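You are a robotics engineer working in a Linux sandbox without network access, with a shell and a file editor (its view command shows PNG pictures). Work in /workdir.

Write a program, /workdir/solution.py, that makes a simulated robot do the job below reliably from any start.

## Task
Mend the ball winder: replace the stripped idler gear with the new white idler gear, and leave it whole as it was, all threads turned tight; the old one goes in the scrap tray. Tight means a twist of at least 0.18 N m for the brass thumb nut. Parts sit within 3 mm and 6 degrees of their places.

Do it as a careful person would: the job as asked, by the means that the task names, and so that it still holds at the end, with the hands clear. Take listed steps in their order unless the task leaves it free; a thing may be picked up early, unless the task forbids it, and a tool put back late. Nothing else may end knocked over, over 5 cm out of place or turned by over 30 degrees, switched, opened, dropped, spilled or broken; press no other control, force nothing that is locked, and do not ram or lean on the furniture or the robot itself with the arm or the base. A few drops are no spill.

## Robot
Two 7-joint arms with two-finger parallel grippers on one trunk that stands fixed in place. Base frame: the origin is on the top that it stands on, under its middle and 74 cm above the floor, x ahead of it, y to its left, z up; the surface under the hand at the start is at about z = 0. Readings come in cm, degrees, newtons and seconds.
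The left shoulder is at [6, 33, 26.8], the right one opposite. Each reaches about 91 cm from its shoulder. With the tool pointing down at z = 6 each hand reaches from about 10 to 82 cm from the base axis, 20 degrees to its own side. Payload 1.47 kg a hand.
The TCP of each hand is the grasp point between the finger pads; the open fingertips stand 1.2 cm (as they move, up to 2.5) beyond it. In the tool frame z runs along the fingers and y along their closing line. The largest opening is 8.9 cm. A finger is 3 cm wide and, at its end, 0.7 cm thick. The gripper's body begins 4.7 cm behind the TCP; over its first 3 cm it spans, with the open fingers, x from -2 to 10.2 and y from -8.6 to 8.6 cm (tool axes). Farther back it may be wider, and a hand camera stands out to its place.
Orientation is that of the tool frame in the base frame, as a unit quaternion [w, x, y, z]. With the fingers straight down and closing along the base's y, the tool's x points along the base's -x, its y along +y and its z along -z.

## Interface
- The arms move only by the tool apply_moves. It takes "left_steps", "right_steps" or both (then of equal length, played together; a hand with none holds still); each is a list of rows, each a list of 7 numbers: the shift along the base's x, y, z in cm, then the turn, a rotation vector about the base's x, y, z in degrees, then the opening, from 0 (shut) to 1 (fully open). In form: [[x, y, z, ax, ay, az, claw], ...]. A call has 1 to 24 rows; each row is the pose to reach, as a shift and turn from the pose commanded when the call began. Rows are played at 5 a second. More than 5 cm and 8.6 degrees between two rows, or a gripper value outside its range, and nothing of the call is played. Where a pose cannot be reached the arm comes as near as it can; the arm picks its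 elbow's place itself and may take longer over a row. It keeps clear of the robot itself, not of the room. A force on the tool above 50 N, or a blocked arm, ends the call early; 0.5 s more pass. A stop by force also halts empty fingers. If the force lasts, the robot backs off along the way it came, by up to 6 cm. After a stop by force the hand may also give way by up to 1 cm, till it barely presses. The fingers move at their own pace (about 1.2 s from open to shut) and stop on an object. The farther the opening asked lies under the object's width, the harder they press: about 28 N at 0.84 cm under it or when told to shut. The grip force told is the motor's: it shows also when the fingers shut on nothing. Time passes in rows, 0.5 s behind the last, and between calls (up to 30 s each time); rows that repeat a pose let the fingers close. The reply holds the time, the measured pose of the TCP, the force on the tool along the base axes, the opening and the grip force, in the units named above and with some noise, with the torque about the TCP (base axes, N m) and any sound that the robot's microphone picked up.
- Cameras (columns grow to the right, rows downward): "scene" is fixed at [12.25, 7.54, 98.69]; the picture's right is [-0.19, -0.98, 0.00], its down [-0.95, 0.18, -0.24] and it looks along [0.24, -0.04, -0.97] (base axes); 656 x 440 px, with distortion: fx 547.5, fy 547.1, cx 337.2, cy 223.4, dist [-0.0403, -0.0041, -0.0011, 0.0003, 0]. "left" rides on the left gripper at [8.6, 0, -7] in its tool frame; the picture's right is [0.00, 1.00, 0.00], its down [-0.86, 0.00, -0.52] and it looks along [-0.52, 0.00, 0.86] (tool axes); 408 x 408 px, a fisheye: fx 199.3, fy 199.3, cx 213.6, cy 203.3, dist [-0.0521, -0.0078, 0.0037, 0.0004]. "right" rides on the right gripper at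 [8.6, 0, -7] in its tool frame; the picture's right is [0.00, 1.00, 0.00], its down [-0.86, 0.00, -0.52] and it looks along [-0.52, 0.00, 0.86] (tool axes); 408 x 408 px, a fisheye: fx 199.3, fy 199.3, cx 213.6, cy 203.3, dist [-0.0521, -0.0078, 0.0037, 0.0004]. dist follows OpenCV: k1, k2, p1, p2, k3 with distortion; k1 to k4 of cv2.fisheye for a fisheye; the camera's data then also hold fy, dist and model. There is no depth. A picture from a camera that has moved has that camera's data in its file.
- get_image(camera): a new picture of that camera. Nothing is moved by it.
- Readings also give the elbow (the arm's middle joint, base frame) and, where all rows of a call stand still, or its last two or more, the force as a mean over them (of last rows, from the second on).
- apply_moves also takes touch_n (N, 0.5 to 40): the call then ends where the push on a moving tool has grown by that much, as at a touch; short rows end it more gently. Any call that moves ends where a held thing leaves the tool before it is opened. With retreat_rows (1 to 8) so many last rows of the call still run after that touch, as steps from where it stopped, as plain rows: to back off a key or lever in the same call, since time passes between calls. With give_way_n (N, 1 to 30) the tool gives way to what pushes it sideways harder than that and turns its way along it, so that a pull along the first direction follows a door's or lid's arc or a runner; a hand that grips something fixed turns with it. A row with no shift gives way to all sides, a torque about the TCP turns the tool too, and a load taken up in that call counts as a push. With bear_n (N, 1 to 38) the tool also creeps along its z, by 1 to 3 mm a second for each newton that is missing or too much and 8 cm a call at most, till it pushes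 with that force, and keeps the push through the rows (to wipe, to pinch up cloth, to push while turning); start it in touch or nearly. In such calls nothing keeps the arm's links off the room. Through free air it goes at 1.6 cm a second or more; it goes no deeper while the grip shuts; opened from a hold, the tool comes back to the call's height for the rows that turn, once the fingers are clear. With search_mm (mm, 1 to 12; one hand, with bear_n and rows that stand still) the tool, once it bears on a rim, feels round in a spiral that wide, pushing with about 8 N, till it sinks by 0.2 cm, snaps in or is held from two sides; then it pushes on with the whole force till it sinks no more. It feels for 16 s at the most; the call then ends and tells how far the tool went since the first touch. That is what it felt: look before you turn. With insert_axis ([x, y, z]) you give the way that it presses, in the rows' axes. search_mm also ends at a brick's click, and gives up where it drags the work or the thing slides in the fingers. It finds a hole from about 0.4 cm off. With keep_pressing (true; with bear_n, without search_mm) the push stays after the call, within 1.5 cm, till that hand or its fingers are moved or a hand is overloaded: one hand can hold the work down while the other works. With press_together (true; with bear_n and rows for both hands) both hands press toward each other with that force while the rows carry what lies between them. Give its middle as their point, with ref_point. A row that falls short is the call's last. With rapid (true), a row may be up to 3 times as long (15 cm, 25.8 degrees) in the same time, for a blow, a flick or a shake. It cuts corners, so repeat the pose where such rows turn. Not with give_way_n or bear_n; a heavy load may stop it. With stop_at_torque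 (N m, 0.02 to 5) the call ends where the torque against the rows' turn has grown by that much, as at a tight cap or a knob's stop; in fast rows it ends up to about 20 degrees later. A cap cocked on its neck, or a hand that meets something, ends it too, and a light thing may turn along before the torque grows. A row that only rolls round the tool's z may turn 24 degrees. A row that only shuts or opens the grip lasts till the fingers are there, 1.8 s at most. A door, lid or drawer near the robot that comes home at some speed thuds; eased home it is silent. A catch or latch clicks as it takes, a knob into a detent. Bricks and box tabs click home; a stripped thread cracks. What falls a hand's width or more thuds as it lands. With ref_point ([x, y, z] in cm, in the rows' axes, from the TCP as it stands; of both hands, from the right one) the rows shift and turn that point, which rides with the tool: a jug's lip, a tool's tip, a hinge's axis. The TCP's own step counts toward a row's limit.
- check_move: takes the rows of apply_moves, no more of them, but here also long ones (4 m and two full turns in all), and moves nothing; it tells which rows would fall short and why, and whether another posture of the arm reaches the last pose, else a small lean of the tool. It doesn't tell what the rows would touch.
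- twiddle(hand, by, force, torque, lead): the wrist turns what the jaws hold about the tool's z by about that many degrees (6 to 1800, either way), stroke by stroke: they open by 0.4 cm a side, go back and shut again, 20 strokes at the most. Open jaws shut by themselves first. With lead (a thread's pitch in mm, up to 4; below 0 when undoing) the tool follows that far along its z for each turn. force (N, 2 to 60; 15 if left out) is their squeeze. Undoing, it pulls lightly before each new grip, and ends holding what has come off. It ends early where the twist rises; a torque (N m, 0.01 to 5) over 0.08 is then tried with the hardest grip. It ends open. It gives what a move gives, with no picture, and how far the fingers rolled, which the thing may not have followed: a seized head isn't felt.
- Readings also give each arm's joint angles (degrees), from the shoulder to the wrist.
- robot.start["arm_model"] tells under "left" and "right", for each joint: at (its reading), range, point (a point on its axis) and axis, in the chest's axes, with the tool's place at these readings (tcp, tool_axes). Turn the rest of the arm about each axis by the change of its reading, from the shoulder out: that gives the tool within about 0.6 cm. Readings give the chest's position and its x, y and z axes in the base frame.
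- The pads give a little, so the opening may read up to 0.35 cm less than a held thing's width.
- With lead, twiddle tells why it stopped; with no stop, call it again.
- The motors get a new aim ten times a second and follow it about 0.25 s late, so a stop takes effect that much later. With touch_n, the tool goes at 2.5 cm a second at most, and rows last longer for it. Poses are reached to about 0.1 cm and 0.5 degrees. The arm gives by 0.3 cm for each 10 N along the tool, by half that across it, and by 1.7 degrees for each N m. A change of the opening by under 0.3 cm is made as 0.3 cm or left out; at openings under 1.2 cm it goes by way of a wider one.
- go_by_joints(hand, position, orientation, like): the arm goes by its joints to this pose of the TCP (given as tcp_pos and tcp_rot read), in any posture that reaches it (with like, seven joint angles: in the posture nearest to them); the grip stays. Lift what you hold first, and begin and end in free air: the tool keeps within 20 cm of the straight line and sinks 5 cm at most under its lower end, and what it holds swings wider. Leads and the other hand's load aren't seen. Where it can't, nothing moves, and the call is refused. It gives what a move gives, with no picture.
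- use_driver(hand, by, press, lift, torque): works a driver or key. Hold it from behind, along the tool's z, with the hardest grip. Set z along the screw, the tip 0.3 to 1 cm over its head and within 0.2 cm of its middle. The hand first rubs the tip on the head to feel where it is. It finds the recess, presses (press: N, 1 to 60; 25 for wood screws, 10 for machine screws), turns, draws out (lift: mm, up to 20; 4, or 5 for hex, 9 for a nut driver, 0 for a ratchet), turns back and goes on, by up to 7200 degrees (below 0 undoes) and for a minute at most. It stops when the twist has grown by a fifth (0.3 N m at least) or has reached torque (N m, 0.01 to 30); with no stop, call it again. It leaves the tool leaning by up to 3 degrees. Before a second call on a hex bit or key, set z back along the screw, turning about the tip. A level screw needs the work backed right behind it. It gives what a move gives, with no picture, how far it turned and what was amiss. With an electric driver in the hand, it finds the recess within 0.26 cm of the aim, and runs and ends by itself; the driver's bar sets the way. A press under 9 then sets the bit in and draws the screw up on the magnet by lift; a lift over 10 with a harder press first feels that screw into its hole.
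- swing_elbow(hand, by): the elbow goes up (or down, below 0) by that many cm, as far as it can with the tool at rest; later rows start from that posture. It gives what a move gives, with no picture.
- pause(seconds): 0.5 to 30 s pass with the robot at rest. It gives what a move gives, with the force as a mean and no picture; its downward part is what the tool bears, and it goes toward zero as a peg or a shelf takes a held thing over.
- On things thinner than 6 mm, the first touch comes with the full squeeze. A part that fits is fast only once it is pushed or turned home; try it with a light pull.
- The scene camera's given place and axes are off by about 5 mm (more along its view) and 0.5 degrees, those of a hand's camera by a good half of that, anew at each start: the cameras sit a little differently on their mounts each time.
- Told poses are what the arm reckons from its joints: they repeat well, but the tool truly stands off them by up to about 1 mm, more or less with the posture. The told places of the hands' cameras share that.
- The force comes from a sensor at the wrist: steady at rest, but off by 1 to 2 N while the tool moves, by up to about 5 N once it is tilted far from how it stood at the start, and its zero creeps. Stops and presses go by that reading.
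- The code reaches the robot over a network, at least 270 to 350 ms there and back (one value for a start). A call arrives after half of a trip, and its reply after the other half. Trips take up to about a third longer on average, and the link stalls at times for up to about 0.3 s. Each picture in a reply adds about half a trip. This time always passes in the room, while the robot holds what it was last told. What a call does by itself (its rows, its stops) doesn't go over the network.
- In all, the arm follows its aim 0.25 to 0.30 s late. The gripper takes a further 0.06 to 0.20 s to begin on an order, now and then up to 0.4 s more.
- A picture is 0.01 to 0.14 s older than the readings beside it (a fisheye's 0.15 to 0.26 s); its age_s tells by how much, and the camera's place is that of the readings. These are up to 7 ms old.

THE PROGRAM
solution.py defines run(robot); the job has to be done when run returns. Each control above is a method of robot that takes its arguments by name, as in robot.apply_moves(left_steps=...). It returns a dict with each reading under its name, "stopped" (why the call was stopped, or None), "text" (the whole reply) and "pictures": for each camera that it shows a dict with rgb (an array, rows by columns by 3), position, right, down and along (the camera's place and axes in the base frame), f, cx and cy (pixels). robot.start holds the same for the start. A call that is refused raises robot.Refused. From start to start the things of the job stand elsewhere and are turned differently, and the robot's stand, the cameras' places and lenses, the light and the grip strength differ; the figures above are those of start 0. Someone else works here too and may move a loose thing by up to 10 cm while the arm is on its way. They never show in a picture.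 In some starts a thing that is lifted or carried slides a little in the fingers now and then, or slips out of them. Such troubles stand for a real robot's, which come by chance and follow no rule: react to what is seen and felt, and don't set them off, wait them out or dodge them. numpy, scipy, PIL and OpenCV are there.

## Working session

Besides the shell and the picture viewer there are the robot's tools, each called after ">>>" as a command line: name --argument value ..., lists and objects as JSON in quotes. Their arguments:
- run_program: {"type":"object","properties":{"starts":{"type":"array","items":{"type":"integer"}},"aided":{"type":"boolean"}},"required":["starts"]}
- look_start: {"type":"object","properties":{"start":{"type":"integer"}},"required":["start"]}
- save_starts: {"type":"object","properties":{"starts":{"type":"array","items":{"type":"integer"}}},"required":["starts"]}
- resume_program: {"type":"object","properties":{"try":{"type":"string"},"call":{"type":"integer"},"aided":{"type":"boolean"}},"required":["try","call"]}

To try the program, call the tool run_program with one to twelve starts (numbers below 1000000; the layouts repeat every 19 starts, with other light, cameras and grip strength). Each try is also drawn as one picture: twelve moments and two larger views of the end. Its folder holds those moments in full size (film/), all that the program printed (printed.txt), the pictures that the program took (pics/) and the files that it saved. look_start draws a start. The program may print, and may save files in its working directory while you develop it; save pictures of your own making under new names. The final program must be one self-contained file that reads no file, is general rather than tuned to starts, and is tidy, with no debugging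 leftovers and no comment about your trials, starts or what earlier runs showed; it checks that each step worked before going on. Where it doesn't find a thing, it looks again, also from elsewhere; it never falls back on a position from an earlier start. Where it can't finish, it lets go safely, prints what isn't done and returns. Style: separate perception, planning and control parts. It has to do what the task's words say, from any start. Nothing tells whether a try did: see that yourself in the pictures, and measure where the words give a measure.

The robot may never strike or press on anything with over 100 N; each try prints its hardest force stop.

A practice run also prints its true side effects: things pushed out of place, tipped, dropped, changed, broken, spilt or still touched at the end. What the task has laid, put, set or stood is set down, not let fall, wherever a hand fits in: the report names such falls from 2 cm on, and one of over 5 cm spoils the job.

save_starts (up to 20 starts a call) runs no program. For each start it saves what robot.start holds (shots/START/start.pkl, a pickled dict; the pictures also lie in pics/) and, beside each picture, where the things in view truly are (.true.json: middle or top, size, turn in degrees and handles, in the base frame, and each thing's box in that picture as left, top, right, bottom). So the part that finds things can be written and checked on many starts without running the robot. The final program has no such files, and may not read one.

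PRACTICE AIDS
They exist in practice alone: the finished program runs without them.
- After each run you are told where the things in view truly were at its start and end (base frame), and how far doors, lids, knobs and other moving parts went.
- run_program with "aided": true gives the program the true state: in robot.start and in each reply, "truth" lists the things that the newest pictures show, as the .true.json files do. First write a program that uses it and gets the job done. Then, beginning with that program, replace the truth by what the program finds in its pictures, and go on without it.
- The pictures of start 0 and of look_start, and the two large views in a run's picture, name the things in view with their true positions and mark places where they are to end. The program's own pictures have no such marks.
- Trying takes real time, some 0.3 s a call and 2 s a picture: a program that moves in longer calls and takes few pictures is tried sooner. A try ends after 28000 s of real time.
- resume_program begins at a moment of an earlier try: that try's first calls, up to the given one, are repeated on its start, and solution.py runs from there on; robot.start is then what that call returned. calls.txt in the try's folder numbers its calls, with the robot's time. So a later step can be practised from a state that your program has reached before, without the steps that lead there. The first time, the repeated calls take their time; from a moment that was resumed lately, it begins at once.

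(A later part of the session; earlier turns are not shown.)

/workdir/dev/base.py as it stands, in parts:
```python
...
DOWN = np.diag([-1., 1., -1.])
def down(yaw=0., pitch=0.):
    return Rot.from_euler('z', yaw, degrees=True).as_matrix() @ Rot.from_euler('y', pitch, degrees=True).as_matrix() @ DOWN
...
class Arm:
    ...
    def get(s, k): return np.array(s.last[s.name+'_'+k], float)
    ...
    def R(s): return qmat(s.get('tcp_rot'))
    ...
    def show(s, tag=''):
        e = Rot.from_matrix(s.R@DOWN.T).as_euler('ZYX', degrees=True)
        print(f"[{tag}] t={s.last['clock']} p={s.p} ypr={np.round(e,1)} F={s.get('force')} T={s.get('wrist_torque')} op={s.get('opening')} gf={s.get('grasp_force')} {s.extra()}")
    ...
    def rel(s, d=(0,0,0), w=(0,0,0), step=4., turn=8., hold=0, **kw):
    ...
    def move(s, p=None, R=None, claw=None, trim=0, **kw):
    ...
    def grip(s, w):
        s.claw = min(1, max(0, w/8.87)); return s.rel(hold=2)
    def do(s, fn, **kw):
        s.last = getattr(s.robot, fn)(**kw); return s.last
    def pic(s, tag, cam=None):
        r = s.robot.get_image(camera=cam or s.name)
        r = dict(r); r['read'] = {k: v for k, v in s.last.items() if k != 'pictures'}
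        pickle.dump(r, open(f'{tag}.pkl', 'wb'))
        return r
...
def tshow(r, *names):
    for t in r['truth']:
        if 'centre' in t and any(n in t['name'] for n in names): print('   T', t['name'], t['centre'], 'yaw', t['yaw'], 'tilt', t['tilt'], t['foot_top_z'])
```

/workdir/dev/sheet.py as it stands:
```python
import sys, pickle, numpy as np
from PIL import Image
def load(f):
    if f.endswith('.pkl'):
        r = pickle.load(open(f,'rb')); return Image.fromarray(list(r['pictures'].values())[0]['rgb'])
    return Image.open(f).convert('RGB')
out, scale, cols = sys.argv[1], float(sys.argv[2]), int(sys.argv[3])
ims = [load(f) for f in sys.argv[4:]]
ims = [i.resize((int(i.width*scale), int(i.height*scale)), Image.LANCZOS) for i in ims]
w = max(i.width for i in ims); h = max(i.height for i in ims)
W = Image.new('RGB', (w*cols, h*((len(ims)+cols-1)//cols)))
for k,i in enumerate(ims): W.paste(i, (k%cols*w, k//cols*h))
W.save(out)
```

>>> run_program --starts '[0]' --aided true

```text
start 0: the program crashed; ended at 35 s after 23 calls; force stops 0; side effects: bw cone is still touched; picture: runs/003_start0/film.png
truly, at the start (base frame, cm): drive gear middle [35.5, 16.2, 4.2], turned -90.0 degrees; white idler gear middle [39.5, -5.3, 2.0], turned -89.0 degrees; gear cover middle [35.5, 12.0, 4.6], turned -90.0 degrees; brass thumb nut middle [35.5, 22.2, 6.2], turned -90.0 degrees; brass thumb nut middle [35.5, 1.8, 6.2], turned -90.0 degrees; winder crank middle [34.1, 16.2, 8.1], turned -90.0 degrees; winding cone middle [35.5, 7.8, 10.1], turned -90.0 degrees; stripped idler gear middle [35.5, 11.0, 3.7], turned -90.0 degrees; scrap tray top [44.5, -18.0, 1.3], turned -90.0 degrees; ball winder base middle [35.5, 12.0, 4.0], turned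 -90.0 degrees; brown project board middle [38.5, 12.0, 0.5], turned -90.0 degrees; scrap tray middle [44.5, -18.0, 1.9], turned -90.0 degrees; winder leaflet middle [67.5, 12.0, 13.3], turned -90.0 degrees
truly, at the end (base frame, cm): drive gear middle [35.5, 16.2, 4.2], turned -90.0 degrees; cone pinion middle [35.5, 7.8, 4.2], turned -90.0 degrees; white idler gear middle [39.5, -5.3, 2.0], turned -89.0 degrees; gear cover middle [35.5, 12.0, 4.6], turned -90.0 degrees; brass thumb nut middle [35.5, 22.2, 6.2], turned -90.0 degrees; brass thumb nut middle [35.5, 1.8, 6.2], turned -90.0 degrees; winder crank middle [34.1, 16.2, 8.1], turned -90.0 degrees; winding cone middle [47.0, 23.8, 17.1], turned -90.0 degrees; stripped idler gear middle [35.5, 11.0, 3.7], turned -90.0 degrees; scrap tray top [44.5, -18.0, 1.3], turned -90.0 degrees; brown project board middle [38.5, 12.0, 0.5], turned -90.0 degrees; ball winder base middle [35.5, 12.0, 4.0], turned -90.0 degrees; winder leaflet middle [67.5, 12.0, 13.3], turned -90.0 degrees; yellow jumper middle [36.2, 73.6, 2.8], its own corners (two of the hem, then the upper outer ends) [[45.9, 72.3, 1.0], [27.7, 64.6, 0.8], [31.6, 72.0, 0.8], [35.7, 79.0, 0.9]], the middle of its top edge [37.7, 66.8, 0.6], 20% lying open; canvas basket middle [36.0, 73.4, 3.5], turned -90.0 degrees
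7.3  -0.4  66.8 -35.5]
[at cone] t=14.7 p=[35.53  7.86 12.99] ypr=[-89.8   0.   -0.2] F=[ 0.1 -1.1 -0.1] T=[0.16 0.02 0.  ] op=6.01 gf=0.1 
[grip] t=17.3 p=[35.45  7.84 12.98] ypr=[-90.2   0.    0.2] F=[-2.4 -0.8  0.7] T=[0.13 0.06 0.01] op=3.47 gf=28.2 
[pull] t=18.8 p=[35.45  7.83 12.98] ypr=[-90.3   0.1   0.2] F=[-2.3  0.2 -1.4] T=[0.14 0.03 0.02] op=3.47 gf=27.5 
[pull] t=20.3 p=[35.45  7.83 12.98] ypr=[-90.3   0.1   0.2] F=[-1.   2.  -5.1] T=[ 0.19 -0.01  0.01] op=3.47 gf=28.3 
[pull] t=21.8 p=[35.45  7.83 12.98] ypr=[-90.3   0.1   0.2] F=[-0.3  3.  -7.2] T=[ 0.19 -0.04  0.01] op=3.47 gf=27.8 
[pull] t=23.3 p=[35.53  7.81 13.56] ypr=[-90.3   0.2  -0. ] F=[-1.3  0.  -1.2] T=[ 0.11  0.18 -0.01] op=3.47 gf=27.7 heard: pop
[pull] t=24.8 p=[35.53  7.81 13.78] ypr=[-90.3   0.1   0.1] F=[-0.9 -0.4 -0.8] T=[ 0.07  0.08 -0.01] op=3.47 gf=28.3 
[pull] t=26.3 p=[35.52  7.81 13.85] ypr=[-90.3   0.1   0.2] F=[-0.4 -0.6 -0.6] T=[0.09 0.04 0.  ] op=3.47 gf=27.8 
[pull] t=27.8 p=[35.5   7.83 14.05] ypr=[-90.3   0.1   0.2] F=[ 0.2 -0.6 -0.7] T=[0.08 0.03 0.  ] op=3.47 gf=27.8 
[pull] t=29.3 p=[35.52  7.81 14.14] ypr=[-90.3   0.1   0.2] F=[ 0.  -0.5 -0.5] T=[0.07 0.   0.  ] op=3.47 gf=28.4 
[up] t=31.4 p=[35.53  7.83 17.23] ypr=[-90.3   0.1   0.2] F=[-0.1 -0.4 -0.4] T=[ 0.06 -0.02  0.  ] op=3.47 gf=28.2 
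   T cone pinion [35.5, 7.8, 4.2] yaw -90.0 tilt 0 [2.6, 5.7]
   T winding cone [35.6, 7.8, 14.3] yaw -90.0 tilt 0 [10.0, 18.7]
   T ball winder base [35.5, 12.0, 4.0] yaw -90.0 tilt 0 [0.9, 7.0]
[short] t=35.3 p=[46.95 23.9  20.  ] ypr=[-90.3   0.1   0.2] F=[ 0.2 -0.4 -0.4] T=[0.06 0.03 0.01] op=3.47 gf=28.1 right hand out of reach, approached as far as the arm can: row 6 (row 6: the arm is stretched; short by 2.7 cm and 0.0 degrees)
[ 53.9  64.2   2.3  22.3  -2.2  93.3 -35. ]
Traceback (most recent call last):
  File "solution.py", line 80, in run
    A.move(c+[13,14,20]); A.move(c+[13,14,9.5], down(-90), trim=3); A.show(); tshow(A.pic('c2'), 'cone', 'base')
    ~~~~~~^^^^^^^^^^^^^^
  File "solution.py", line 52, in move
    s.rel(p-s.p, w, **kw)
    ~~~~~^^^^^^^^^^^^^^^^
  File "solution.py", line 43, in rel
    s.show('short'); print(s.get('joint angles')); raise Short()
                                                   ^^^^^^^^^^^^^
<run_path>.Short
```

```bash
cd /workdir; cat > dev/e2.py <<'EOF'
def run(robot):
    L = Arm(robot, 'left'); A = Arm(robot, 'right')
    c = np.array([35.5, 12, 0])
    L.move([25,55,35]); L.show()
    A.move(c+[0,-4.2,24], down(-90), trim=3); A.show(); print(A.get('joint angles'))
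    A.move(c+[0,-4.2,13], down(-90), claw=6, trim=3); A.show('at cone'); A.pic('c0')
    A.grip(0); A.show('grip')
    A.rel([0,0,3], step=.3); A.show('up'); tshow(A.pic('c1'), 'cone', 'base')
    A.rel([0,0,4]); 
    A.move(c+[-6,-26,20]); A.move(c+[-6,-26,9.5], down(-90), trim=3); A.show(); tshow(A.pic('c2'), 'cone', 'base')
    A.rel([0,0,-2], step=0.2, touch_n=3); A.show('touch')
    A.grip(6); A.show('open'); A.rel([0,0,10]); tshow(A.pic('c3'), 'cone', 'base')
    A.move(c+[0,4.2,20], down(-180)); print(A.get('joint angles'))
    A.move(c+[0,4.2,8.6], down(-180), trim=3); A.show('at crank'); A.pic('k0')
    A.grip(0); A.show('grip')
    for i in range(6):
        A.rel([0,0,0.15], hold=2); A.show('pull')
    A.rel([0,0,3], step=.5); A.show('up'); tshow(A.pic('k1'), 'crank', 'base')
    A.rel([0,0,4]); 
    A.move(c+[14,-12,16]); A.move(c+[14,-12,5], down(-180), trim=3); A.show(); tshow(A.pic('k2'), 'crank', 'base')
    A.rel([0,0,-2], step=0.2, touch_n=3); A.show('touch')
    A.grip(6); A.show('open'); A.rel([0,0,12]); tshow(A.pic('k3'), 'crank', 'base', 'cone')
    for k, (y, py) in enumerate([(10.2, 4), (-10.2, -3)]):
        A.move(c+[0,y,16], down(-90), claw=4.2)
        A.move(c+[0,y,8.1], down(-90), trim=3); A.show('at nut'); A.pic(f'n{k}0')
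        for i in range(4):
            A.do('twiddle', hand='right', by=-360, force=30, lead=-1.0); A.show('tw'); tshow(A.pic(f'n{k}1'), 'nut', 'base')
            if A.get('grasp_force') > 5: break
        print(A.last['text'])
        return
EOF
cat dev/base.py dev/e2.py > solution.py
```

```text
(no output)
```

>>> run_program --starts '[0]' --aided true

```text
start 0: the program ran to its end; ended at 238 s after 64 calls; force stops 0; side effects: none; picture: runs/004_start0/film.png
truly, at the start (base frame, cm): drive gear middle [35.5, 16.2, 4.2], turned -90.0 degrees; white idler gear middle [39.5, -5.3, 2.0], turned -89.0 degrees; gear cover middle [35.5, 12.0, 4.6], turned -90.0 degrees; brass thumb nut middle [35.5, 22.2, 6.2], turned -90.0 degrees; brass thumb nut middle [35.5, 1.8, 6.2], turned -90.0 degrees; winder crank middle [34.1, 16.2, 8.1], turned -90.0 degrees; winding cone middle [35.5, 7.8, 10.1], turned -90.0 degrees; stripped idler gear middle [35.5, 11.0, 3.7], turned -90.0 degrees; scrap tray top [44.5, -18.0, 1.3], turned -90.0 degrees; ball winder base middle [35.5, 12.0, 4.0], turned -90.0 degrees; brown project board middle [38.5, 12.0, 0.5], turned -90.0 degrees; scrap tray middle [44.5, -18.0, 1.9], turned -90.0 degrees; winder leaflet middle [67.5, 12.0, 13.3], turned -90.0 degrees
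truly, at the end (base frame, cm): drive gear middle [35.5, 16.2, 4.2], turned -90.0 degrees; cone pinion middle [35.5, 7.8, 4.2], turned -90.0 degrees; white idler gear middle [39.5, -5.3, 2.0], turned -89.0 degrees; gear cover middle [35.5, 12.0, 4.6], turned -90.0 degrees; brass thumb nut middle [35.5, 22.2, 6.6], turned -90.0 degrees; brass thumb nut middle [35.5, 1.8, 6.2], turned -90.0 degrees; winder crank middle [48.2, -0.1, 3.3], turned -90.0 degrees; winding cone middle [29.5, -13.9, 5.3], turned -90.0 degrees; stripped idler gear middle [35.5, 11.0, 3.7], turned -90.0 degrees; scrap tray top [44.5, -18.0, 1.3], turned -90.0 degrees; ball winder base middle [35.5, 12.0, 4.0], turned -90.0 degrees; brown project board middle [38.5, 12.0, 0.5], turned -90.0 degrees; winder leaflet middle [67.5, 12.0, 13.3], turned -90.0 degrees; yellow jumper middle [36.2, 73.6, 2.8], its own corners (two of the hem, then the upper outer ends) [[45.9, 72.3, 1.0], [27.7, 64.6, 0.8], [31.6, 72.0, 0.8], [35.7, 79.0, 0.9]], the middle of its top edge [37.7, 66.8, 0.6], 20% lying open; canvas basket middle [36.0, 73.4, 3.5], turned -90.0 degrees; scrap tray middle [44.5, -18.0, 1.9], turned -90.0 degrees
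2, -0.1, 3.3] yaw -90.0 tilt 0 [0.9, 5.7]
   T winding cone [29.5, -13.9, 5.3] yaw -90.0 tilt 0 [0.9, 9.6]
   T ball winder base [35.5, 12.0, 4.0] yaw -90.0 tilt 0 [0.9, 7.0]
[at nut] t=82.6 p=[35.52 22.15  8.11] ypr=[-89.6  -0.2  -0.1] F=[ 0.1 -0.5  0.1] T=[0.06 0.01 0.  ] op=4.19 gf=0.1 
[tw] t=121.5 p=[35.46 22.2   8.16] ypr=[-89.7  -0.6  -0.1] F=[ 0.3 -0.7  0.1] T=[ 0.09  0.05 -0.01] op=3.88 gf=0.2 fingers rolled: -360.0 | strokes: 4
   T brass thumb nut [35.5, 22.2, 6.3] yaw -90.0 tilt 0 [5.5, 7.1]
   T brass thumb nut [35.5, 1.8, 6.2] yaw -90.0 tilt 0 [5.4, 7.0]
   T ball winder base [35.5, 12.0, 4.0] yaw -90.0 tilt 0 [0.9, 7.0]
[tw] t=159.8 p=[35.44 22.3   8.27] ypr=[-89.8  -1.1  -0. ] F=[ 0.1 -0.3 -0.1] T=[0.04 0.01 0.  ] op=3.88 gf=0.1 fingers rolled: -360.0 | strokes: 4
   T brass thumb nut [35.5, 22.2, 6.4] yaw -90.0 tilt 0 [5.6, 7.2]
   T brass thumb nut [35.5, 1.8, 6.2] yaw -90.0 tilt 0 [5.4, 7.0]
   T ball winder base [35.5, 12.0, 4.0] yaw -90.0 tilt 0 [0.9, 7.0]
[tw] t=198.8 p=[35.42 22.21  8.32] ypr=[-89.5  -1.6   0.5] F=[-0.1 -0.4 -0.1] T=[ 0.06 -0.02  0.  ] op=3.88 gf=0.0 fingers rolled: -360.0 | strokes: 4
   T brass thumb nut [35.5, 22.2, 6.5] yaw -91.0 tilt 0 [5.7, 7.3]
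   T brass thumb nut [35.5, 1.8, 6.2] yaw -90.0 tilt 0 [5.4, 7.0]
   T ball winder base [35.5, 12.0, 4.0] yaw -90.0 tilt 0 [0.9, 7.0]
[tw] t=237.6 p=[35.43 22.31  8.37] ypr=[-89.5  -1.6   0.5] F=[ 0.1 -0.8 -0.2] T=[ 0.1   0.02 -0.01] op=3.88 gf=0.0 fingers rolled: -360.0 | strokes: 4
   T brass thumb nut [35.5, 22.2, 6.6] yaw -90.0 tilt 0 [5.8, 7.4]
   T brass thumb nut [35.5, 1.8, 6.2] yaw -90.0 tilt 0 [5.4, 7.0]
   T ball winder base [35.5, 12.0, 4.0] yaw -90.0 tilt 0 [0.9, 7.0]
clock: 237.6
left_tcp_pos: [24.98, 54.96, 34.95]
left_tcp_rot: [0.0, 0.0, 1.0, -0.001]
left_force: [0.1, -0.2, -0.3]
left_mean force: [0.06, 0.11, -0.19]
left_wrist_torque: [0.04, 0.01, -0.01]
left_opening: 8.87
left_grasp_force: 0.1
left_joint angles: [54.9, -81.3, -37.4, 122.0, -47.8, 125.8, -164.6]
left_elbow: [-7.69, 58.01, 35.41]
right_tcp_pos: [35.43, 22.31, 8.37]
right_tcp_rot: [0.013, 0.704, 0.71, -0.007]
right_force: [0.1, -0.8, -0.2]
right_mean force: [0.09, -0.79, -0.18]
right_wrist_torque: [0.1, 0.02, -0.01]
right_opening: 3.88
right_grasp_force: 0.0
right_joint angles: [47.7, 41.7, 19.7, 83.6, -16.6, 58.8, -18.7]
right_elbow: [20.29, -14.71, 45.4]
chest position: [-0.01, -0.01, 26.8]
chest axes: [[1.0, 0.0, 0.0], [0.0, 1.0, 0.0], [0.0, 0.0, 1.0]]
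fingers rolled: -360.0
strokes: 4
```

```bash
cd /workdir/runs/004_start0; head -42 printed.txt | cut -c1-200; tail -22 calls.txt | head -16;  python3 ../../dev/sheet.py ../../tmp/a.png 1.3 3 c0.pkl c1.pkl k0.pkl k1.pkl n00.pkl n01.pkl
```

```text
[] t=2.7 p=[24.96 54.97 34.94] ypr=[ 0.  -0.1 -0.2] F=[ 0.1 -0.2 -0.3] T=[0.03 0.01 0.  ] op=8.87 gf=0.0 
[] t=9.4 p=[35.54  7.77 24.04] ypr=[-89.8   0.1  -0.1] F=[-0.3 -0.4 -0.2] T=[ 0.05 -0.04  0.  ] op=8.87 gf=0.0 
[ 49.5   6.    4.7 107.7  -0.4  66.3 -35.7]
[at cone] t=14.1 p=[35.55  7.81 13.01] ypr=[-89.8   0.1  -0.1] F=[ 0.2 -0.4  0. ] T=[0.05 0.04 0.  ] op=6.01 gf=0.1 
[grip] t=17.0 p=[35.48  7.69 13.  ] ypr=[-90.3  -0.1  -0.2] F=[-1.1 -3.1  1.2] T=[0.07 0.05 0.01] op=3.47 gf=27.8 
[up] t=19.9 p=[35.48  7.74 16.04] ypr=[-90.3   0.1  -0.2] F=[-0.2 -0.4 -0.9] T=[ 0.06 -0.03  0.  ] op=3.47 gf=28.1 heard: pop
   T cone pinion [35.5, 7.8, 4.2] yaw -90.0 tilt 0 [2.6, 5.7]
   T winding cone [35.5, 7.8, 13.1] yaw -90.0 tilt 1 [8.7, 17.5]
   T ball winder base [35.5, 12.0, 4.0] yaw -90.0 tilt 0 [0.9, 7.0]
[] t=29.9 p=[ 29.51 -13.97   9.53] ypr=[-90.2   0.    0. ] F=[ 0.5 -0.7  0. ] T=[0.11 0.08 0.  ] op=3.47 gf=28.1 
   T winding cone [29.5, -13.9, 6.6] yaw -90.0 tilt 1 [2.2, 11.0]
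   T ball winder base [35.5, 12.0, 4.0] yaw -90.0 tilt 0 [0.9, 7.0]
[touch] t=33.0 p=[ 29.48 -13.98   8.16] ypr=[-90.2   0.    0. ] F=[ 0.1 -0.5  0.5] T=[0.07 0.06 0.  ] op=3.47 gf=27.1 stopped in row 9 (right hand): the force on the tool changed by as much as was ask
[open] t=35.1 p=[ 29.48 -13.98   8.15] ypr=[-90.2   0.    0. ] F=[ 0.4 -0.5  0. ] T=[0.07 0.06 0.  ] op=6.04 gf=0.0 
   T cone pinion [35.5, 7.8, 4.2] yaw -90.0 tilt 0 [2.6, 5.7]
   T winding cone [29.5, -13.9, 5.3] yaw -90.0 tilt 0 [0.9, 9.6]
   T ball winder base [35.5, 12.0, 4.0] yaw -90.0 tilt 0 [0.9, 7.0]
[48.8 21.6 12.4 94.  -5.3 64.8 62.6]
[at crank] t=45.3 p=[35.47 16.22  8.53] ypr=[-179.9   -0.1    0.2] F=[-0.1 -0.3  0.2] T=[ 0.04 -0.01  0.  ] op=6.04 gf=0.1 
[grip] t=48.1 p=[35.41 16.24  8.6 ] ypr=[179.9   0.1   0.3] F=[-2.4 -0.7  0.3] T=[ 0.11  0.04 -0.02] op=3.19 gf=28.1 
[pull] t=49.6 p=[35.41 16.24  8.6 ] ypr=[179.9   0.1   0.2] F=[-2.2  0.3 -1.8] T=[ 0.14  0.02 -0.02] op=3.19 gf=27.9 
[pull] t=51.1 p=[35.41 16.23  8.6 ] ypr=[179.9   0.1   0.3] F=[-1.2  2.3 -5.4] T=[ 0.16  0.   -0.02] op=3.19 gf=28.0 
[pull] t=52.6 p=[35.47 16.24  9.02] ypr=[179.9   0.1   0.2] F=[-2.5 -0.1  0.6] T=[ 0.12  0.06 -0.01] op=3.19 gf=27.9 heard: pop
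[pull] t=54.1 p=[35.45 16.22  9.13] ypr=[179.8   0.2   0.3] F=[-0.9  0.2 -0.4] T=[ 0.02 -0.04  0.  ] op=3.19 gf=27.6 
[pull] t=55.6 p=[35.46 16.19  9.32] ypr=[179.8   0.2   0.3] F=[-0.1 -0.4 -0.1] T=[ 0.06  0.04 -0.01] op=3.19 gf=27.6 
[pull] t=57.1 p=[35.47 16.21  9.49] ypr=[179.8   0.2   0.3] F=[ 0.1 -0.2 -0.4] T=[ 0.03  0.02 -0.01] op=3.19 gf=28.0 
[up] t=59.2 p=[35.44 16.22 12.48] ypr=[179.8   0.2   0.3] F=[ 0.3 -0.4 -0.6] T=[ 0.05  0.05 -0.01] op=3.19 gf=27.5 
   T winder crank [34.1, 16.2, 12.0] yaw -90.0 tilt 0 [9.6, 14.4]
   T ball winder base [35.5, 12.0, 4.0] yaw -90.0 tilt 0 [0.9, 7.0]
[] t=67.8 p=[49.55 -0.07  5.02] ypr=[179.8  -0.1   0. ] F=[-0.2 -0.6 -0.5] T=[ 0.07 -0.04  0.  ] op=3.19 gf=28.0 
   T winder crank [48.2, -0.1, 4.6] yaw -90.0 tilt 0 [2.1, 7.0]
   T ball winder base [35.5, 12.0, 4.0] yaw -90.0 tilt 0 [0.9, 7.0]
[touch] t=70.8 p=[49.54 -0.01  3.76] ypr=[179.9  -0.1   0. ] F=[ 0.1 -0.3  0.2] T=[ 0.06 -0.02  0.  ] op=3.19 gf=27.5 stopped in row 8 (right hand): the force on the tool changed by as much as was ask
[open] t=72.7 p=[49.54 -0.01  3.76] ypr=[179.9  -0.1   0. ] F=[ 0.  -0.5  0. ] T=[0.06 0.01 0.  ] op=6.01 gf=0.0 
   T winder crank [48.2, -0.1, 3.3] yaw -90.0 tilt 0 [0.9, 5.7]
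   T winding cone [29.5, -13.9, 5.3] yaw -90.0 tilt 0 [0.9, 9.6]
   T ball winder base [35.5, 12.0, 4.0] yaw -90.0 tilt 0 [0.9, 7.0]
[at nut] t=82.6 p=[35.52 22.15  8.11] ypr=[-89.6  -0.2  -0.1] F=[ 0.1 -0.5  0.1] T=[0.06 0.01 0.  ] op=4.19 gf=0.1 
[tw] t=121.5 p=[35.46 22.2   8.16] ypr=[-89.7  -0.6  -0.1] F=[ 0.3 -0.7  0.1] T=[ 0.09  0.05 -0.01] op=3.88 gf=0.2 fingers rolled: -360.0 | strokes: 4
   T brass thumb nut [35.5, 22.2, 6.3] yaw -90.0 tilt 0 [5.5, 7.1]
   T brass thumb nut [35.5, 1.8, 6.2] yaw -90.0 tilt 0 [5.4, 7.0]
   T ball winder base [35.5, 12.0, 4.0] yaw -90.0 tilt 0 [0.9, 7.0]
43 65.6 s apply_moves
44 66.7 s apply_moves
45 67.8 s apply_moves
46 68.2 s get_image
47 70.8 s apply_moves
48 72.7 s apply_moves
49 74.2 s apply_moves
50 74.6 s get_image
51 78.0 s apply_moves
52 79.4 s apply_moves
53 80.5 s apply_moves
54 81.5 s apply_moves
55 82.6 s apply_moves
56 83.0 s get_image
57 121.5 s twiddle
58 121.8 s get_image
```

View /workdir/tmp/a.png

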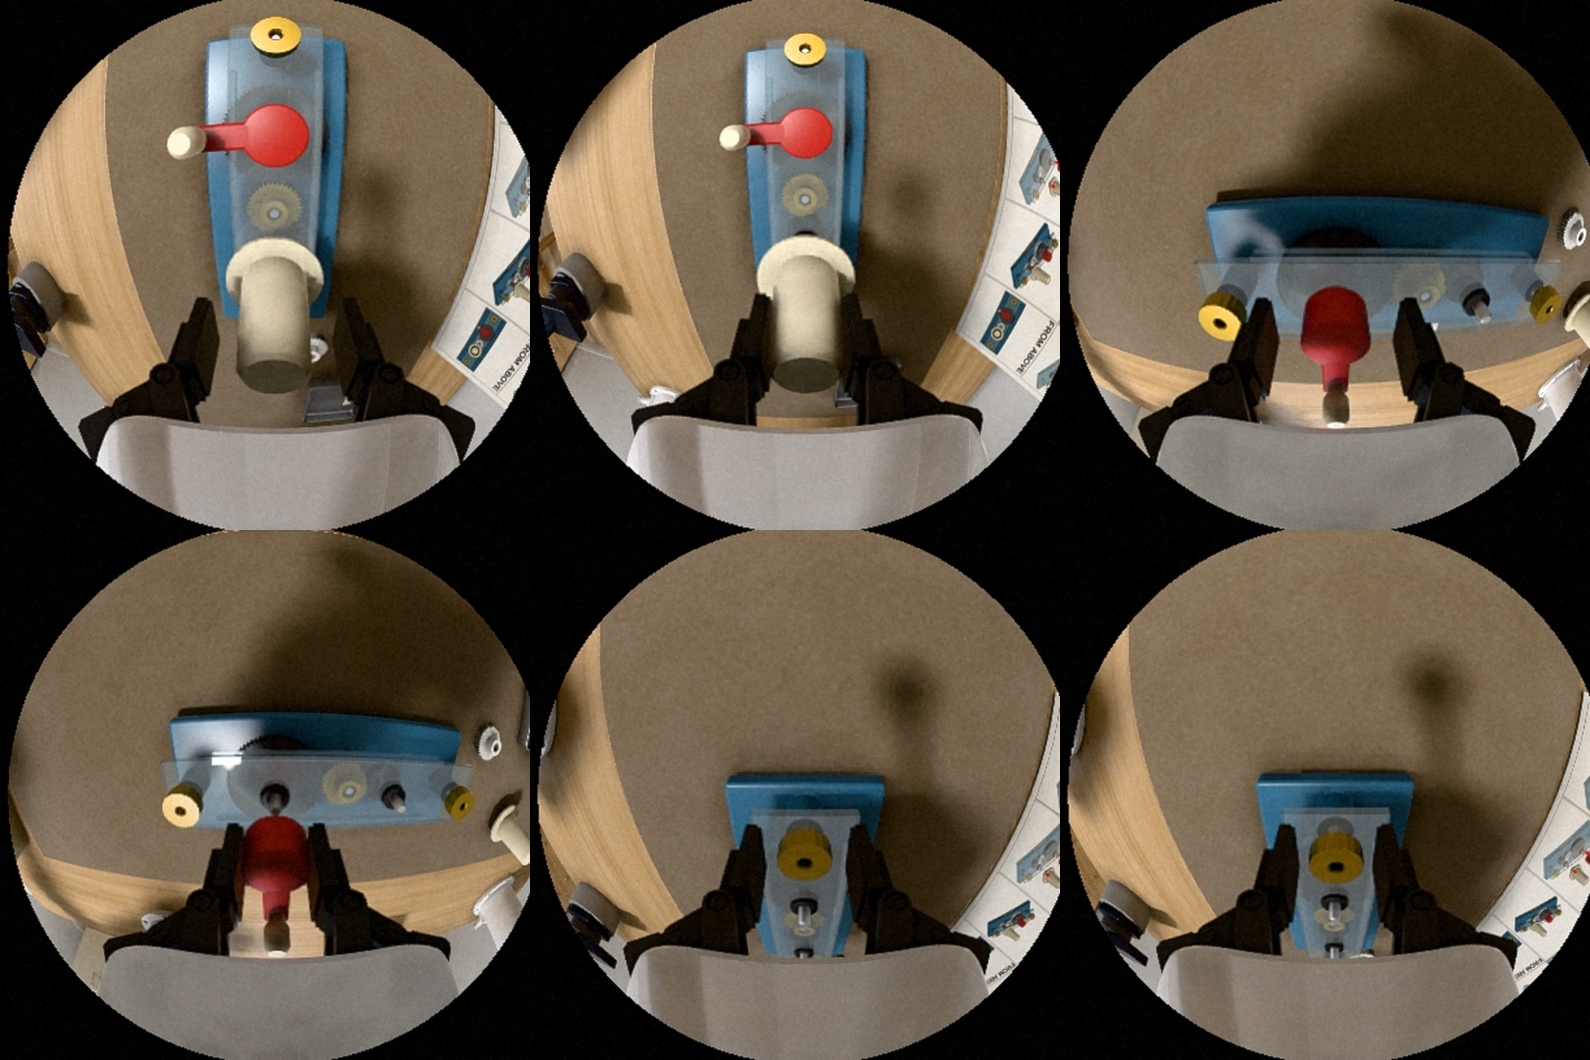

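```bash
cd /workdir; cat > dev/e3.py <<'EOF'
def run(robot):
    A = Arm(robot, 'right')
    c = np.array([35.5, 12, 0])
    for i in range(8):
        A.move([35.5,22.2,8.4+0.1*i], down(-90), trim=1); A.show()
        A.do('twiddle', hand='right', by=-360, force=30, lead=-1.0); A.show('tw'); tshow(A.pic(f'n1'), 'nut')
        if A.get('grasp_force') > 5: break
    print(A.last['text'])
EOF
cat dev/base.py dev/e3.py > solution.py
```

```text
(no output)
```

>>> resume_program --try "004_start0" --call 63 --aided true

```text
start 0: the program ran to its end; ended at 332 s after 12 calls; force stops 0; side effects: bw nut0 is still touched; picture: runs/005_start0/film.png
truly, at the start (base frame, cm): drive gear middle [35.5, 16.2, 4.2], turned -90.0 degrees; white idler gear middle [39.5, -5.3, 2.0], turned -89.0 degrees; gear cover middle [35.5, 12.0, 4.6], turned -90.0 degrees; brass thumb nut middle [35.5, 22.2, 6.2], turned -90.0 degrees; brass thumb nut middle [35.5, 1.8, 6.2], turned -90.0 degrees; winder crank middle [34.1, 16.2, 8.1], turned -90.0 degrees; winding cone middle [35.5, 7.8, 10.1], turned -90.0 degrees; stripped idler gear middle [35.5, 11.0, 3.7], turned -90.0 degrees; scrap tray top [44.5, -18.0, 1.3], turned -90.0 degrees; ball winder base middle [35.5, 12.0, 4.0], turned -90.0 degrees; brown project board middle [38.5, 12.0, 0.5], turned -90.0 degrees; scrap tray middle [44.5, -18.0, 1.9], turned -90.0 degrees; winder leaflet middle [67.5, 12.0, 13.3], turned -90.0 degrees
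truly, at the end (base frame, cm): drive gear middle [35.5, 16.2, 4.2], turned -90.0 degrees; cone pinion middle [35.5, 7.8, 4.2], turned -90.0 degrees; white idler gear middle [39.5, -5.3, 2.0], turned -89.0 degrees; gear cover middle [35.5, 12.0, 4.6], turned -90.0 degrees; brass thumb nut middle [35.5, 22.2, 7.5], turned 59.0 degrees; brass thumb nut middle [35.5, 1.8, 6.2], turned -90.0 degrees; winder crank middle [48.2, -0.1, 3.3], turned -90.0 degrees; winding cone middle [29.5, -13.9, 5.3], turned -90.0 degrees; stripped idler gear middle [35.5, 11.0, 3.7], turned -90.0 degrees; scrap tray top [44.5, -18.0, 1.3], turned -90.0 degrees; ball winder base middle [35.5, 12.0, 4.0], turned -90.0 degrees; brown project board middle [38.5, 12.0, 0.5], turned -90.0 degrees; winder leaflet middle [67.5, 12.0, 13.3], turned -90.0 degrees; yellow jumper middle [36.2, 73.6, 2.8], its own corners (two of the hem, then the upper outer ends) [[45.9, 72.3, 1.0], [27.7, 64.6, 0.8], [31.6, 72.0, 0.8], [35.7, 79.0, 0.9]], the middle of its top edge [37.7, 66.8, 0.6], 20% lying open; canvas basket middle [36.0, 73.4, 3.5], turned -90.0 degrees; scrap tray middle [44.5, -18.0, 1.9], turned -90.0 degrees
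[] t=239.8 p=[35.48 22.24  8.28] ypr=[-89.9  -0.4   0.2] F=[ 0.3 -0.4 -0.5] T=[ 0.04  0.05 -0.01] op=3.88 gf=0.1 
[tw] t=277.7 p=[35.44 22.22  8.43] ypr=[-89.9  -0.4   0.2] F=[ 0.  -0.3 -0.1] T=[ 0.02  0.   -0.01] op=3.88 gf=0.0 fingers rolled: -360.0 | strokes: 4
   T brass thumb nut [35.5, 22.2, 6.7] yaw -91.0 tilt 0 [5.9, 7.5]
   T brass thumb nut [35.5, 1.8, 6.2] yaw -90.0 tilt 0 [5.4, 7.0]
[] t=280.5 p=[35.46 22.19  8.44] ypr=[-89.8   0.2   0.3] F=[ 0.4 -0.6  0.1] T=[ 0.09  0.05 -0.01] op=3.88 gf=0.1 
[tw] t=319.1 p=[35.45 22.2   8.53] ypr=[-90.   -0.3   0.5] F=[ 0.5 -0.3 -0.5] T=[ 0.04  0.07 -0.01] op=3.88 gf=0.1 fingers rolled: -360.0 | strokes: 4
   T brass thumb nut [35.5, 22.2, 6.8] yaw -91.0 tilt 0 [6.0, 7.6]
   T brass thumb nut [35.5, 1.8, 6.2] yaw -90.0 tilt 0 [5.4, 7.0]
[] t=321.8 p=[35.55 22.16  8.62] ypr=[-90.    0.2   0.1] F=[-0.4 -0.4 -0.2] T=[ 0.05 -0.05 -0.01] op=3.88 gf=0.0 
[tw] t=331.0 p=[35.42 22.25  9.08] ypr=[60.  -0.1  0.1] F=[ 0.2 -0.5 -0.8] T=[ 0.06  0.03 -0.01] op=2.6 gf=28.1 fingers rolled: -150.0 | strokes: 2 | stopped: it has come off its thread and is still held
   T brass thumb nut [35.5, 22.2, 7.4] yaw 59.0 tilt 0 [6.6, 8.2]
   T brass thumb nut [35.5, 1.8, 6.2] yaw -90.0 tilt 0 [5.4, 7.0]
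clock: 331.0
left_tcp_pos: [24.98, 54.96, 34.95]
left_tcp_rot: [0.0, 0.0, 1.0, -0.001]
left_force: [0.0, 0.1, -0.4]
left_wrist_torque: [-0.01, 0.0, -0.01]
left_opening: 8.87
left_grasp_force: 0.1
left_joint angles: [54.8, -81.3, -37.4, 122.0, -47.8, 125.8, -164.6]
left_elbow: [-7.7, 57.99, 35.38]
right_tcp_pos: [35.42, 22.25, 9.08]
right_tcp_rot: [0.0, -0.5, 0.866, 0.001]
right_force: [0.2, -0.5, -0.8]
right_wrist_torque: [0.06, 0.03, -0.01]
right_opening: 2.6
right_grasp_force: 28.1
right_joint angles: [28.7, 48.8, 47.0, 84.0, -37.8, 63.7, -157.3]
right_elbow: [25.59, -17.89, 43.38]
chest position: [-0.01, -0.01, 26.8]
chest axes: [[1.0, 0.0, 0.0], [0.0, 1.0, 0.0], [0.0, 0.0, 1.0]]
fingers rolled: -150.0
strokes: 2
stopped: it has come off its thread and is still held
```

```bash
cd /workdir; ls runs; cat runs/005*/printed.txt | cut -c1-250 | head -40
```

```text
002_start0
003_start0
004_start0
005_start0
[] t=239.8 p=[35.48 22.24  8.28] ypr=[-89.9  -0.4   0.2] F=[ 0.3 -0.4 -0.5] T=[ 0.04  0.05 -0.01] op=3.88 gf=0.1 
[tw] t=277.7 p=[35.44 22.22  8.43] ypr=[-89.9  -0.4   0.2] F=[ 0.  -0.3 -0.1] T=[ 0.02  0.   -0.01] op=3.88 gf=0.0 fingers rolled: -360.0 | strokes: 4
   T brass thumb nut [35.5, 22.2, 6.7] yaw -91.0 tilt 0 [5.9, 7.5]
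   T brass thumb nut [35.5, 1.8, 6.2] yaw -90.0 tilt 0 [5.4, 7.0]
[] t=280.5 p=[35.46 22.19  8.44] ypr=[-89.8   0.2   0.3] F=[ 0.4 -0.6  0.1] T=[ 0.09  0.05 -0.01] op=3.88 gf=0.1 
[tw] t=319.1 p=[35.45 22.2   8.53] ypr=[-90.   -0.3   0.5] F=[ 0.5 -0.3 -0.5] T=[ 0.04  0.07 -0.01] op=3.88 gf=0.1 fingers rolled: -360.0 | strokes: 4
   T brass thumb nut [35.5, 22.2, 6.8] yaw -91.0 tilt 0 [6.0, 7.6]
   T brass thumb nut [35.5, 1.8, 6.2] yaw -90.0 tilt 0 [5.4, 7.0]
[] t=321.8 p=[35.55 22.16  8.62] ypr=[-90.    0.2   0.1] F=[-0.4 -0.4 -0.2] T=[ 0.05 -0.05 -0.01] op=3.88 gf=0.0 
[tw] t=331.0 p=[35.42 22.25  9.08] ypr=[60.  -0.1  0.1] F=[ 0.2 -0.5 -0.8] T=[ 0.06  0.03 -0.01] op=2.6 gf=28.1 fingers rolled: -150.0 | strokes: 2 | stopped: it has come off its thread and is still held
   T brass thumb nut [35.5, 22.2, 7.4] yaw 59.0 tilt 0 [6.6, 8.2]
   T brass thumb nut [35.5, 1.8, 6.2] yaw -90.0 tilt 0 [5.4, 7.0]
clock: 331.0
left_tcp_pos: [24.98, 54.96, 34.95]
left_tcp_rot: [0.0, 0.0, 1.0, -0.001]
left_force: [0.0, 0.1, -0.4]
left_wrist_torque: [-0.01, 0.0, -0.01]
left_opening: 8.87
left_grasp_force: 0.1
left_joint angles: [54.8, -81.3, -37.4, 122.0, -47.8, 125.8, -164.6]
left_elbow: [-7.7, 57.99, 35.38]
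right_tcp_pos: [35.42, 22.25, 9.08]
right_tcp_rot: [0.0, -0.5, 0.866, 0.001]
right_force: [0.2, -0.5, -0.8]
right_wrist_torque: [0.06, 0.03, -0.01]
right_opening: 2.6
right_grasp_force: 28.1
right_joint angles: [28.7, 48.8, 47.0, 84.0, -37.8, 63.7, -157.3]
right_elbow: [25.59, -17.89, 43.38]
chest position: [-0.01, -0.01, 26.8]
chest axes: [[1.0, 0.0, 0.0], [0.0, 1.0, 0.0], [0.0, 0.0, 1.0]]
fingers rolled: -150.0
strokes: 2
stopped: it has come off its thread and is still held
```

```bash
cd /workdir; cat > dev/e4.py <<'EOF'
def yaw_of(A): return Rot.from_matrix(A.R@DOWN.T).as_euler('ZYX', degrees=True)[0]
def roll(A, by):
    return A.rel(w=[0,0,by], turn=23.9)
def unscrew(A, xy, z0):
    j7 = A.get('joint angles')[6]
    roll(A, j7-132); A.show('wound'); print(A.get('joint angles'))
    y0 = yaw_of(A)
    for k in range(12):
        A.move([*xy, z0+0.073*k], down(y0), trim=0)
        rows = [[0,0,0,0,0,0,0]]
        rows += [[0,0,0.073*i/11,0,0,23.9*i,0] for i in range(1,12)]
        rows += [[0,0,0.073+0.2,0,0,23.9*11,0]]*4
        A.rows(rows); A.show('stroke'); print(A.get('joint angles'))
        if A.get('force')[2] > -2.5 and k > 3:
            A.claw = 0; return
        A.claw = 3.7/8.87
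        rows = [[0,0,-.2,0,0,0,0], [0,0,-.2,0,0,0,A.claw]] + [[0,0,-.2,0,0,-23.9*i,A.claw] for i in range(1,12)]
        A.rows(rows); A.show('back')
def run(robot):
    L = Arm(robot, 'left'); A = Arm(robot, 'right')
    c = np.array([35.5, 12, 0])
    L.move([25,55,35])
    A.move(c+[0,-4.2,24], down(-90))
    A.move(c+[0,-4.2,13], down(-90), claw=6, trim=1)
    A.grip(0); A.rel([0,0,3], step=.3); A.rel([0,0,2])
    A.move(c+[-6,-28,18]); A.move(c+[-6,-28,8.8], down(-90))
    A.rel([0,0,-2], step=0.2, touch_n=3); A.show('touch')
    A.grip(6); A.rel([0,0,10])
    A.move(c+[0,4.2,18], down(-180))
    A.move(c+[0,4.2,8.6], down(-180), trim=1)
    A.grip(0); A.rel([0,0,3], step=.3); A.rel([0,0,2])
    A.move(c+[14,-12,14]); A.move(c+[14,-12,4.4], down(-180))
    A.rel([0,0,-2], step=0.2, touch_n=3); A.show('touch')
    A.grip(6); A.rel([0,0,12])
    for k, (y, py) in enumerate([(10.2, 4), (-10.2, -3)]):
        A.move(c+[0,y,16], down(-90), claw=3.7)
        A.move(c+[0,y,8.1], down(-90), trim=1); A.show('at nut')
        unscrew(A, (c+[0,y,0])[:2], 8.1)
        A.rel([0,0,2], step=.5); A.show('lifted'); tshow(A.pic(f'n{k}1'), 'nut', 'base')
        A.rel([0,0,1]); roll(A, -90-yaw_of(A))
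        A.move(c+[-11,py,12], down(-90)); A.move(c+[-11,py,4.2], down(-90))
        A.rel([0,0,-2], step=0.2, touch_n=3); A.show('touch')
        A.grip(4.2); A.rel([0,0,4]); tshow(A.pic(f'n{k}2'), 'nut', 'base'); A.rel([0,0,6])
    A.move(c+[0,0,14], down(-90), claw=7); A.pic('v0')
    A.move(c+[0,0,6.1], down(-90), trim=1); A.show('at cover'); A.pic('v1')
    A.grip(0); A.show('grip'); A.pic('v2')
    A.rel([0,0,1], step=.2); A.show('lift'); A.rel([0,0,4], step=.5); A.show('lift'); tshow(A.pic('v3'), 'cover', 'base', 'gear')
    A.move(c+[12,4,11.1], down(-90)); A.move(c+[12,4,4], down(-90)); A.pic('v4')
    A.rel([0,0,-2], step=0.2, touch_n=3); A.show('touch')
    A.grip(7); A.rel([0,0,8]); tshow(A.pic('v5'), 'cover')
    A.move(c+[0,-1,12], down(-90), claw=5); A.pic('g0')
    A.move(c+[0,-1,12], down(-180)); A.pic('g1')
    A.move(c+[0,-1,12], down(-90))
EOF
cat dev/base.py dev/e4.py > solution.py
```

```text
(no output)
```

>>> run_program --starts '[0]' --aided true

```text
start 0: the program ran to its end; ended at 244 s after 112 calls; force stops 2, the hardest at 50 N; side effects: bw base was pushed out of place; picture: runs/006_start0/film.png
truly, at the start (base frame, cm): drive gear middle [35.5, 16.2, 4.2], turned -90.0 degrees; white idler gear middle [39.5, -5.3, 2.0], turned -89.0 degrees; gear cover middle [35.5, 12.0, 4.6], turned -90.0 degrees; brass thumb nut middle [35.5, 22.2, 6.2], turned -90.0 degrees; brass thumb nut middle [35.5, 1.8, 6.2], turned -90.0 degrees; winder crank middle [34.1, 16.2, 8.1], turned -90.0 degrees; winding cone middle [35.5, 7.8, 10.1], turned -90.0 degrees; stripped idler gear middle [35.5, 11.0, 3.7], turned -90.0 degrees; scrap tray top [44.5, -18.0, 1.3], turned -90.0 degrees; ball winder base middle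 [35.5, 12.0, 4.0], turned -90.0 degrees; brown project board middle [38.5, 12.0, 0.5], turned -90.0 degrees; scrap tray middle [44.5, -18.0, 1.9], turned -90.0 degrees; winder leaflet middle [67.5, 12.0, 13.3], turned -90.0 degrees
truly, at the end (base frame, cm): drive gear middle [24.7, 16.2, 4.2], turned -58.0 degrees; cone pinion middle [29.1, 9.0, 4.2], turned -58.0 degrees; white idler gear middle [39.5, -5.3, 2.0], turned -89.0 degrees; gear cover middle [26.8, 12.5, 4.6], turned -58.0 degrees; brass thumb nut middle [21.5, 21.3, 6.7], turned 110.0 degrees; brass thumb nut middle [32.2, 3.9, 6.4], turned -35.0 degrees; winder crank middle [48.1, -0.1, 3.3], turned -90.0 degrees; winding cone middle [29.4, -16.0, 5.3], turned -91.0 degrees; stripped idler gear middle [27.4, 11.7, 3.7], turned -58.0 degrees; scrap tray top [44.5, -18.0, 1.3], turned -90.0 degrees; brown project board middle [38.5, 12.0, 0.5], turned -90.0 degrees; ball winder base middle [26.9, 12.6, 4.0], turned -58.0 degrees; winder leaflet middle [67.5, 12.0, 13.3], turned -90.0 degrees; scrap tray middle [44.5, -18.0, 1.9], turned -90.0 degrees; yellow jumper middle [36.2, 73.6, 2.8], its own corners (two of the hem, then the upper outer ends) [[45.9, 72.3, 1.0], [27.7, 64.6, 0.8], [31.6, 72.0, 0.8], [35.7, 79.0, 0.9]], the middle of its top edge [37.7, 66.8, 0.6], 20% lying open; canvas basket middle [36.0, 73.4, 3.5], turned -90.0 degrees
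81.1 p=[35.34  1.78  8.24] ypr=[101.4  -0.    0.3] F=[  0.2 -10.    1.6] T=[-0.06  0.03  0.26] op=3.72 gf=1.0 
[stroke] t=186.9 p=[35.44  2.3   8.7 ] ypr=[ 4.6 -0.2 -0.6] F=[ 0.1 -0.4 -0.2] T=[ 0.05  0.01 -0.01] op=0.0 gf=21.7 
[  17.    12.7   33.7  129.2  -11.6   41.1 -125.7]
[back] t=191.0 p=[35.53  1.87  8.42] ypr=[101.2   0.   -0.3] F=[ 1.8 -8.4  1.2] T=[-0.07  0.01  0.19] op=3.69 gf=0.1 
[stroke] t=196.8 p=[35.34  2.24  8.78] ypr=[ 4.9 -0.3 -0.2] F=[ 0.5 -0.4 -0.3] T=[ 0.06  0.07 -0.01] op=0.0 gf=22.7 
[  14.7   12.5   35.9  129.8  -11.8   40.6 -125.9]
[lifted] t=198.5 p=[35.36  2.23 10.77] ypr=[ 4.9 -0.4 -0.2] F=[ 0.3 -0.7 -0.6] T=[0.1  0.04 0.  ] op=0.0 gf=22.6 
   T brass thumb nut [21.5, 21.3, 6.7] yaw 110.0 tilt 0 [5.9, 7.5]
   T brass thumb nut [32.2, 3.9, 6.4] yaw -35.0 tilt 0 [5.6, 7.2]
   T ball winder base [26.9, 12.6, 4.0] yaw -58.0 tilt 0 [0.9, 7.0]
[touch] t=206.4 p=[24.57  9.03  7.64] ypr=[-89.9  -0.3  -0.2] F=[-1.3 -0.2  2.4] T=[0.02 0.   0.03] op=0.0 gf=0.1 stopped in row 3 (right hand): the force on the tool changed by as much as was asked; the commanded pose now lies on the row's line, as far along as the tool got
   T brass thumb nut [21.5, 21.3, 6.7] yaw 110.0 tilt 0 [5.9, 7.5]
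   T brass thumb nut [32.2, 3.9, 6.4] yaw -35.0 tilt 0 [5.6, 7.2]
   T ball winder base [26.9, 12.6, 4.0] yaw -58.0 tilt 0 [0.9, 7.0]
[at cover] t=215.8 p=[35.55 12.05  6.06] ypr=[-90.2  -0.   -0.2] F=[1.8 0.3 2.1] T=[ 0.01  0.12 -0.02] op=6.97 gf=0.1 
[grip] t=218.8 p=[35.45 11.96  5.97] ypr=[-90.    0.2   0.2] F=[ 0.3 -0.6 -0.5] T=[0.07 0.05 0.  ] op=0.0 gf=21.9 
[lift] t=221.2 p=[35.46 12.06  7.04] ypr=[-90.    0.2   0.2] F=[ 0.  -0.4 -0.4] T=[ 0.06  0.01 -0.01] op=0.0 gf=21.7 
[lift] t=223.8 p=[35.45 12.01 11.06] ypr=[-90.    0.2   0.2] F=[ 0.  -0.7 -0.2] T=[ 0.09  0.01 -0.01] op=0.0 gf=21.4 
   T drive gear [24.7, 16.2, 4.2] yaw -58.0 tilt 0 [2.6, 5.7]
   T white idler gear [39.5, -5.3, 2.0] yaw -89.0 tilt 0 [0.9, 3.0]
   T gear cover [26.8, 12.5, 4.6] yaw -58.0 tilt 0 [3.8, 5.4]
   T stripped idler gear [27.4, 11.7, 3.7] yaw -58.0 tilt 0 [2.6, 4.7]
   T ball winder base [26.9, 12.6, 4.0] yaw -58.0 tilt 0 [0.9, 7.0]
[touch] t=229.7 p=[47.53 15.98  3.35] ypr=[-90.    0.2   0.2] F=[ 0.  -0.5  0.5] T=[ 0.03  0.04 -0.01] op=0.0 gf=22.4 stopped in row 5 (right hand): the force on the tool changed by as much as was asked; the commanded pose now lies on the row's line, as far along as the tool got
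   T gear cover [26.8, 12.5, 4.6] yaw -58.0 tilt 0 [3.8, 5.4]
```

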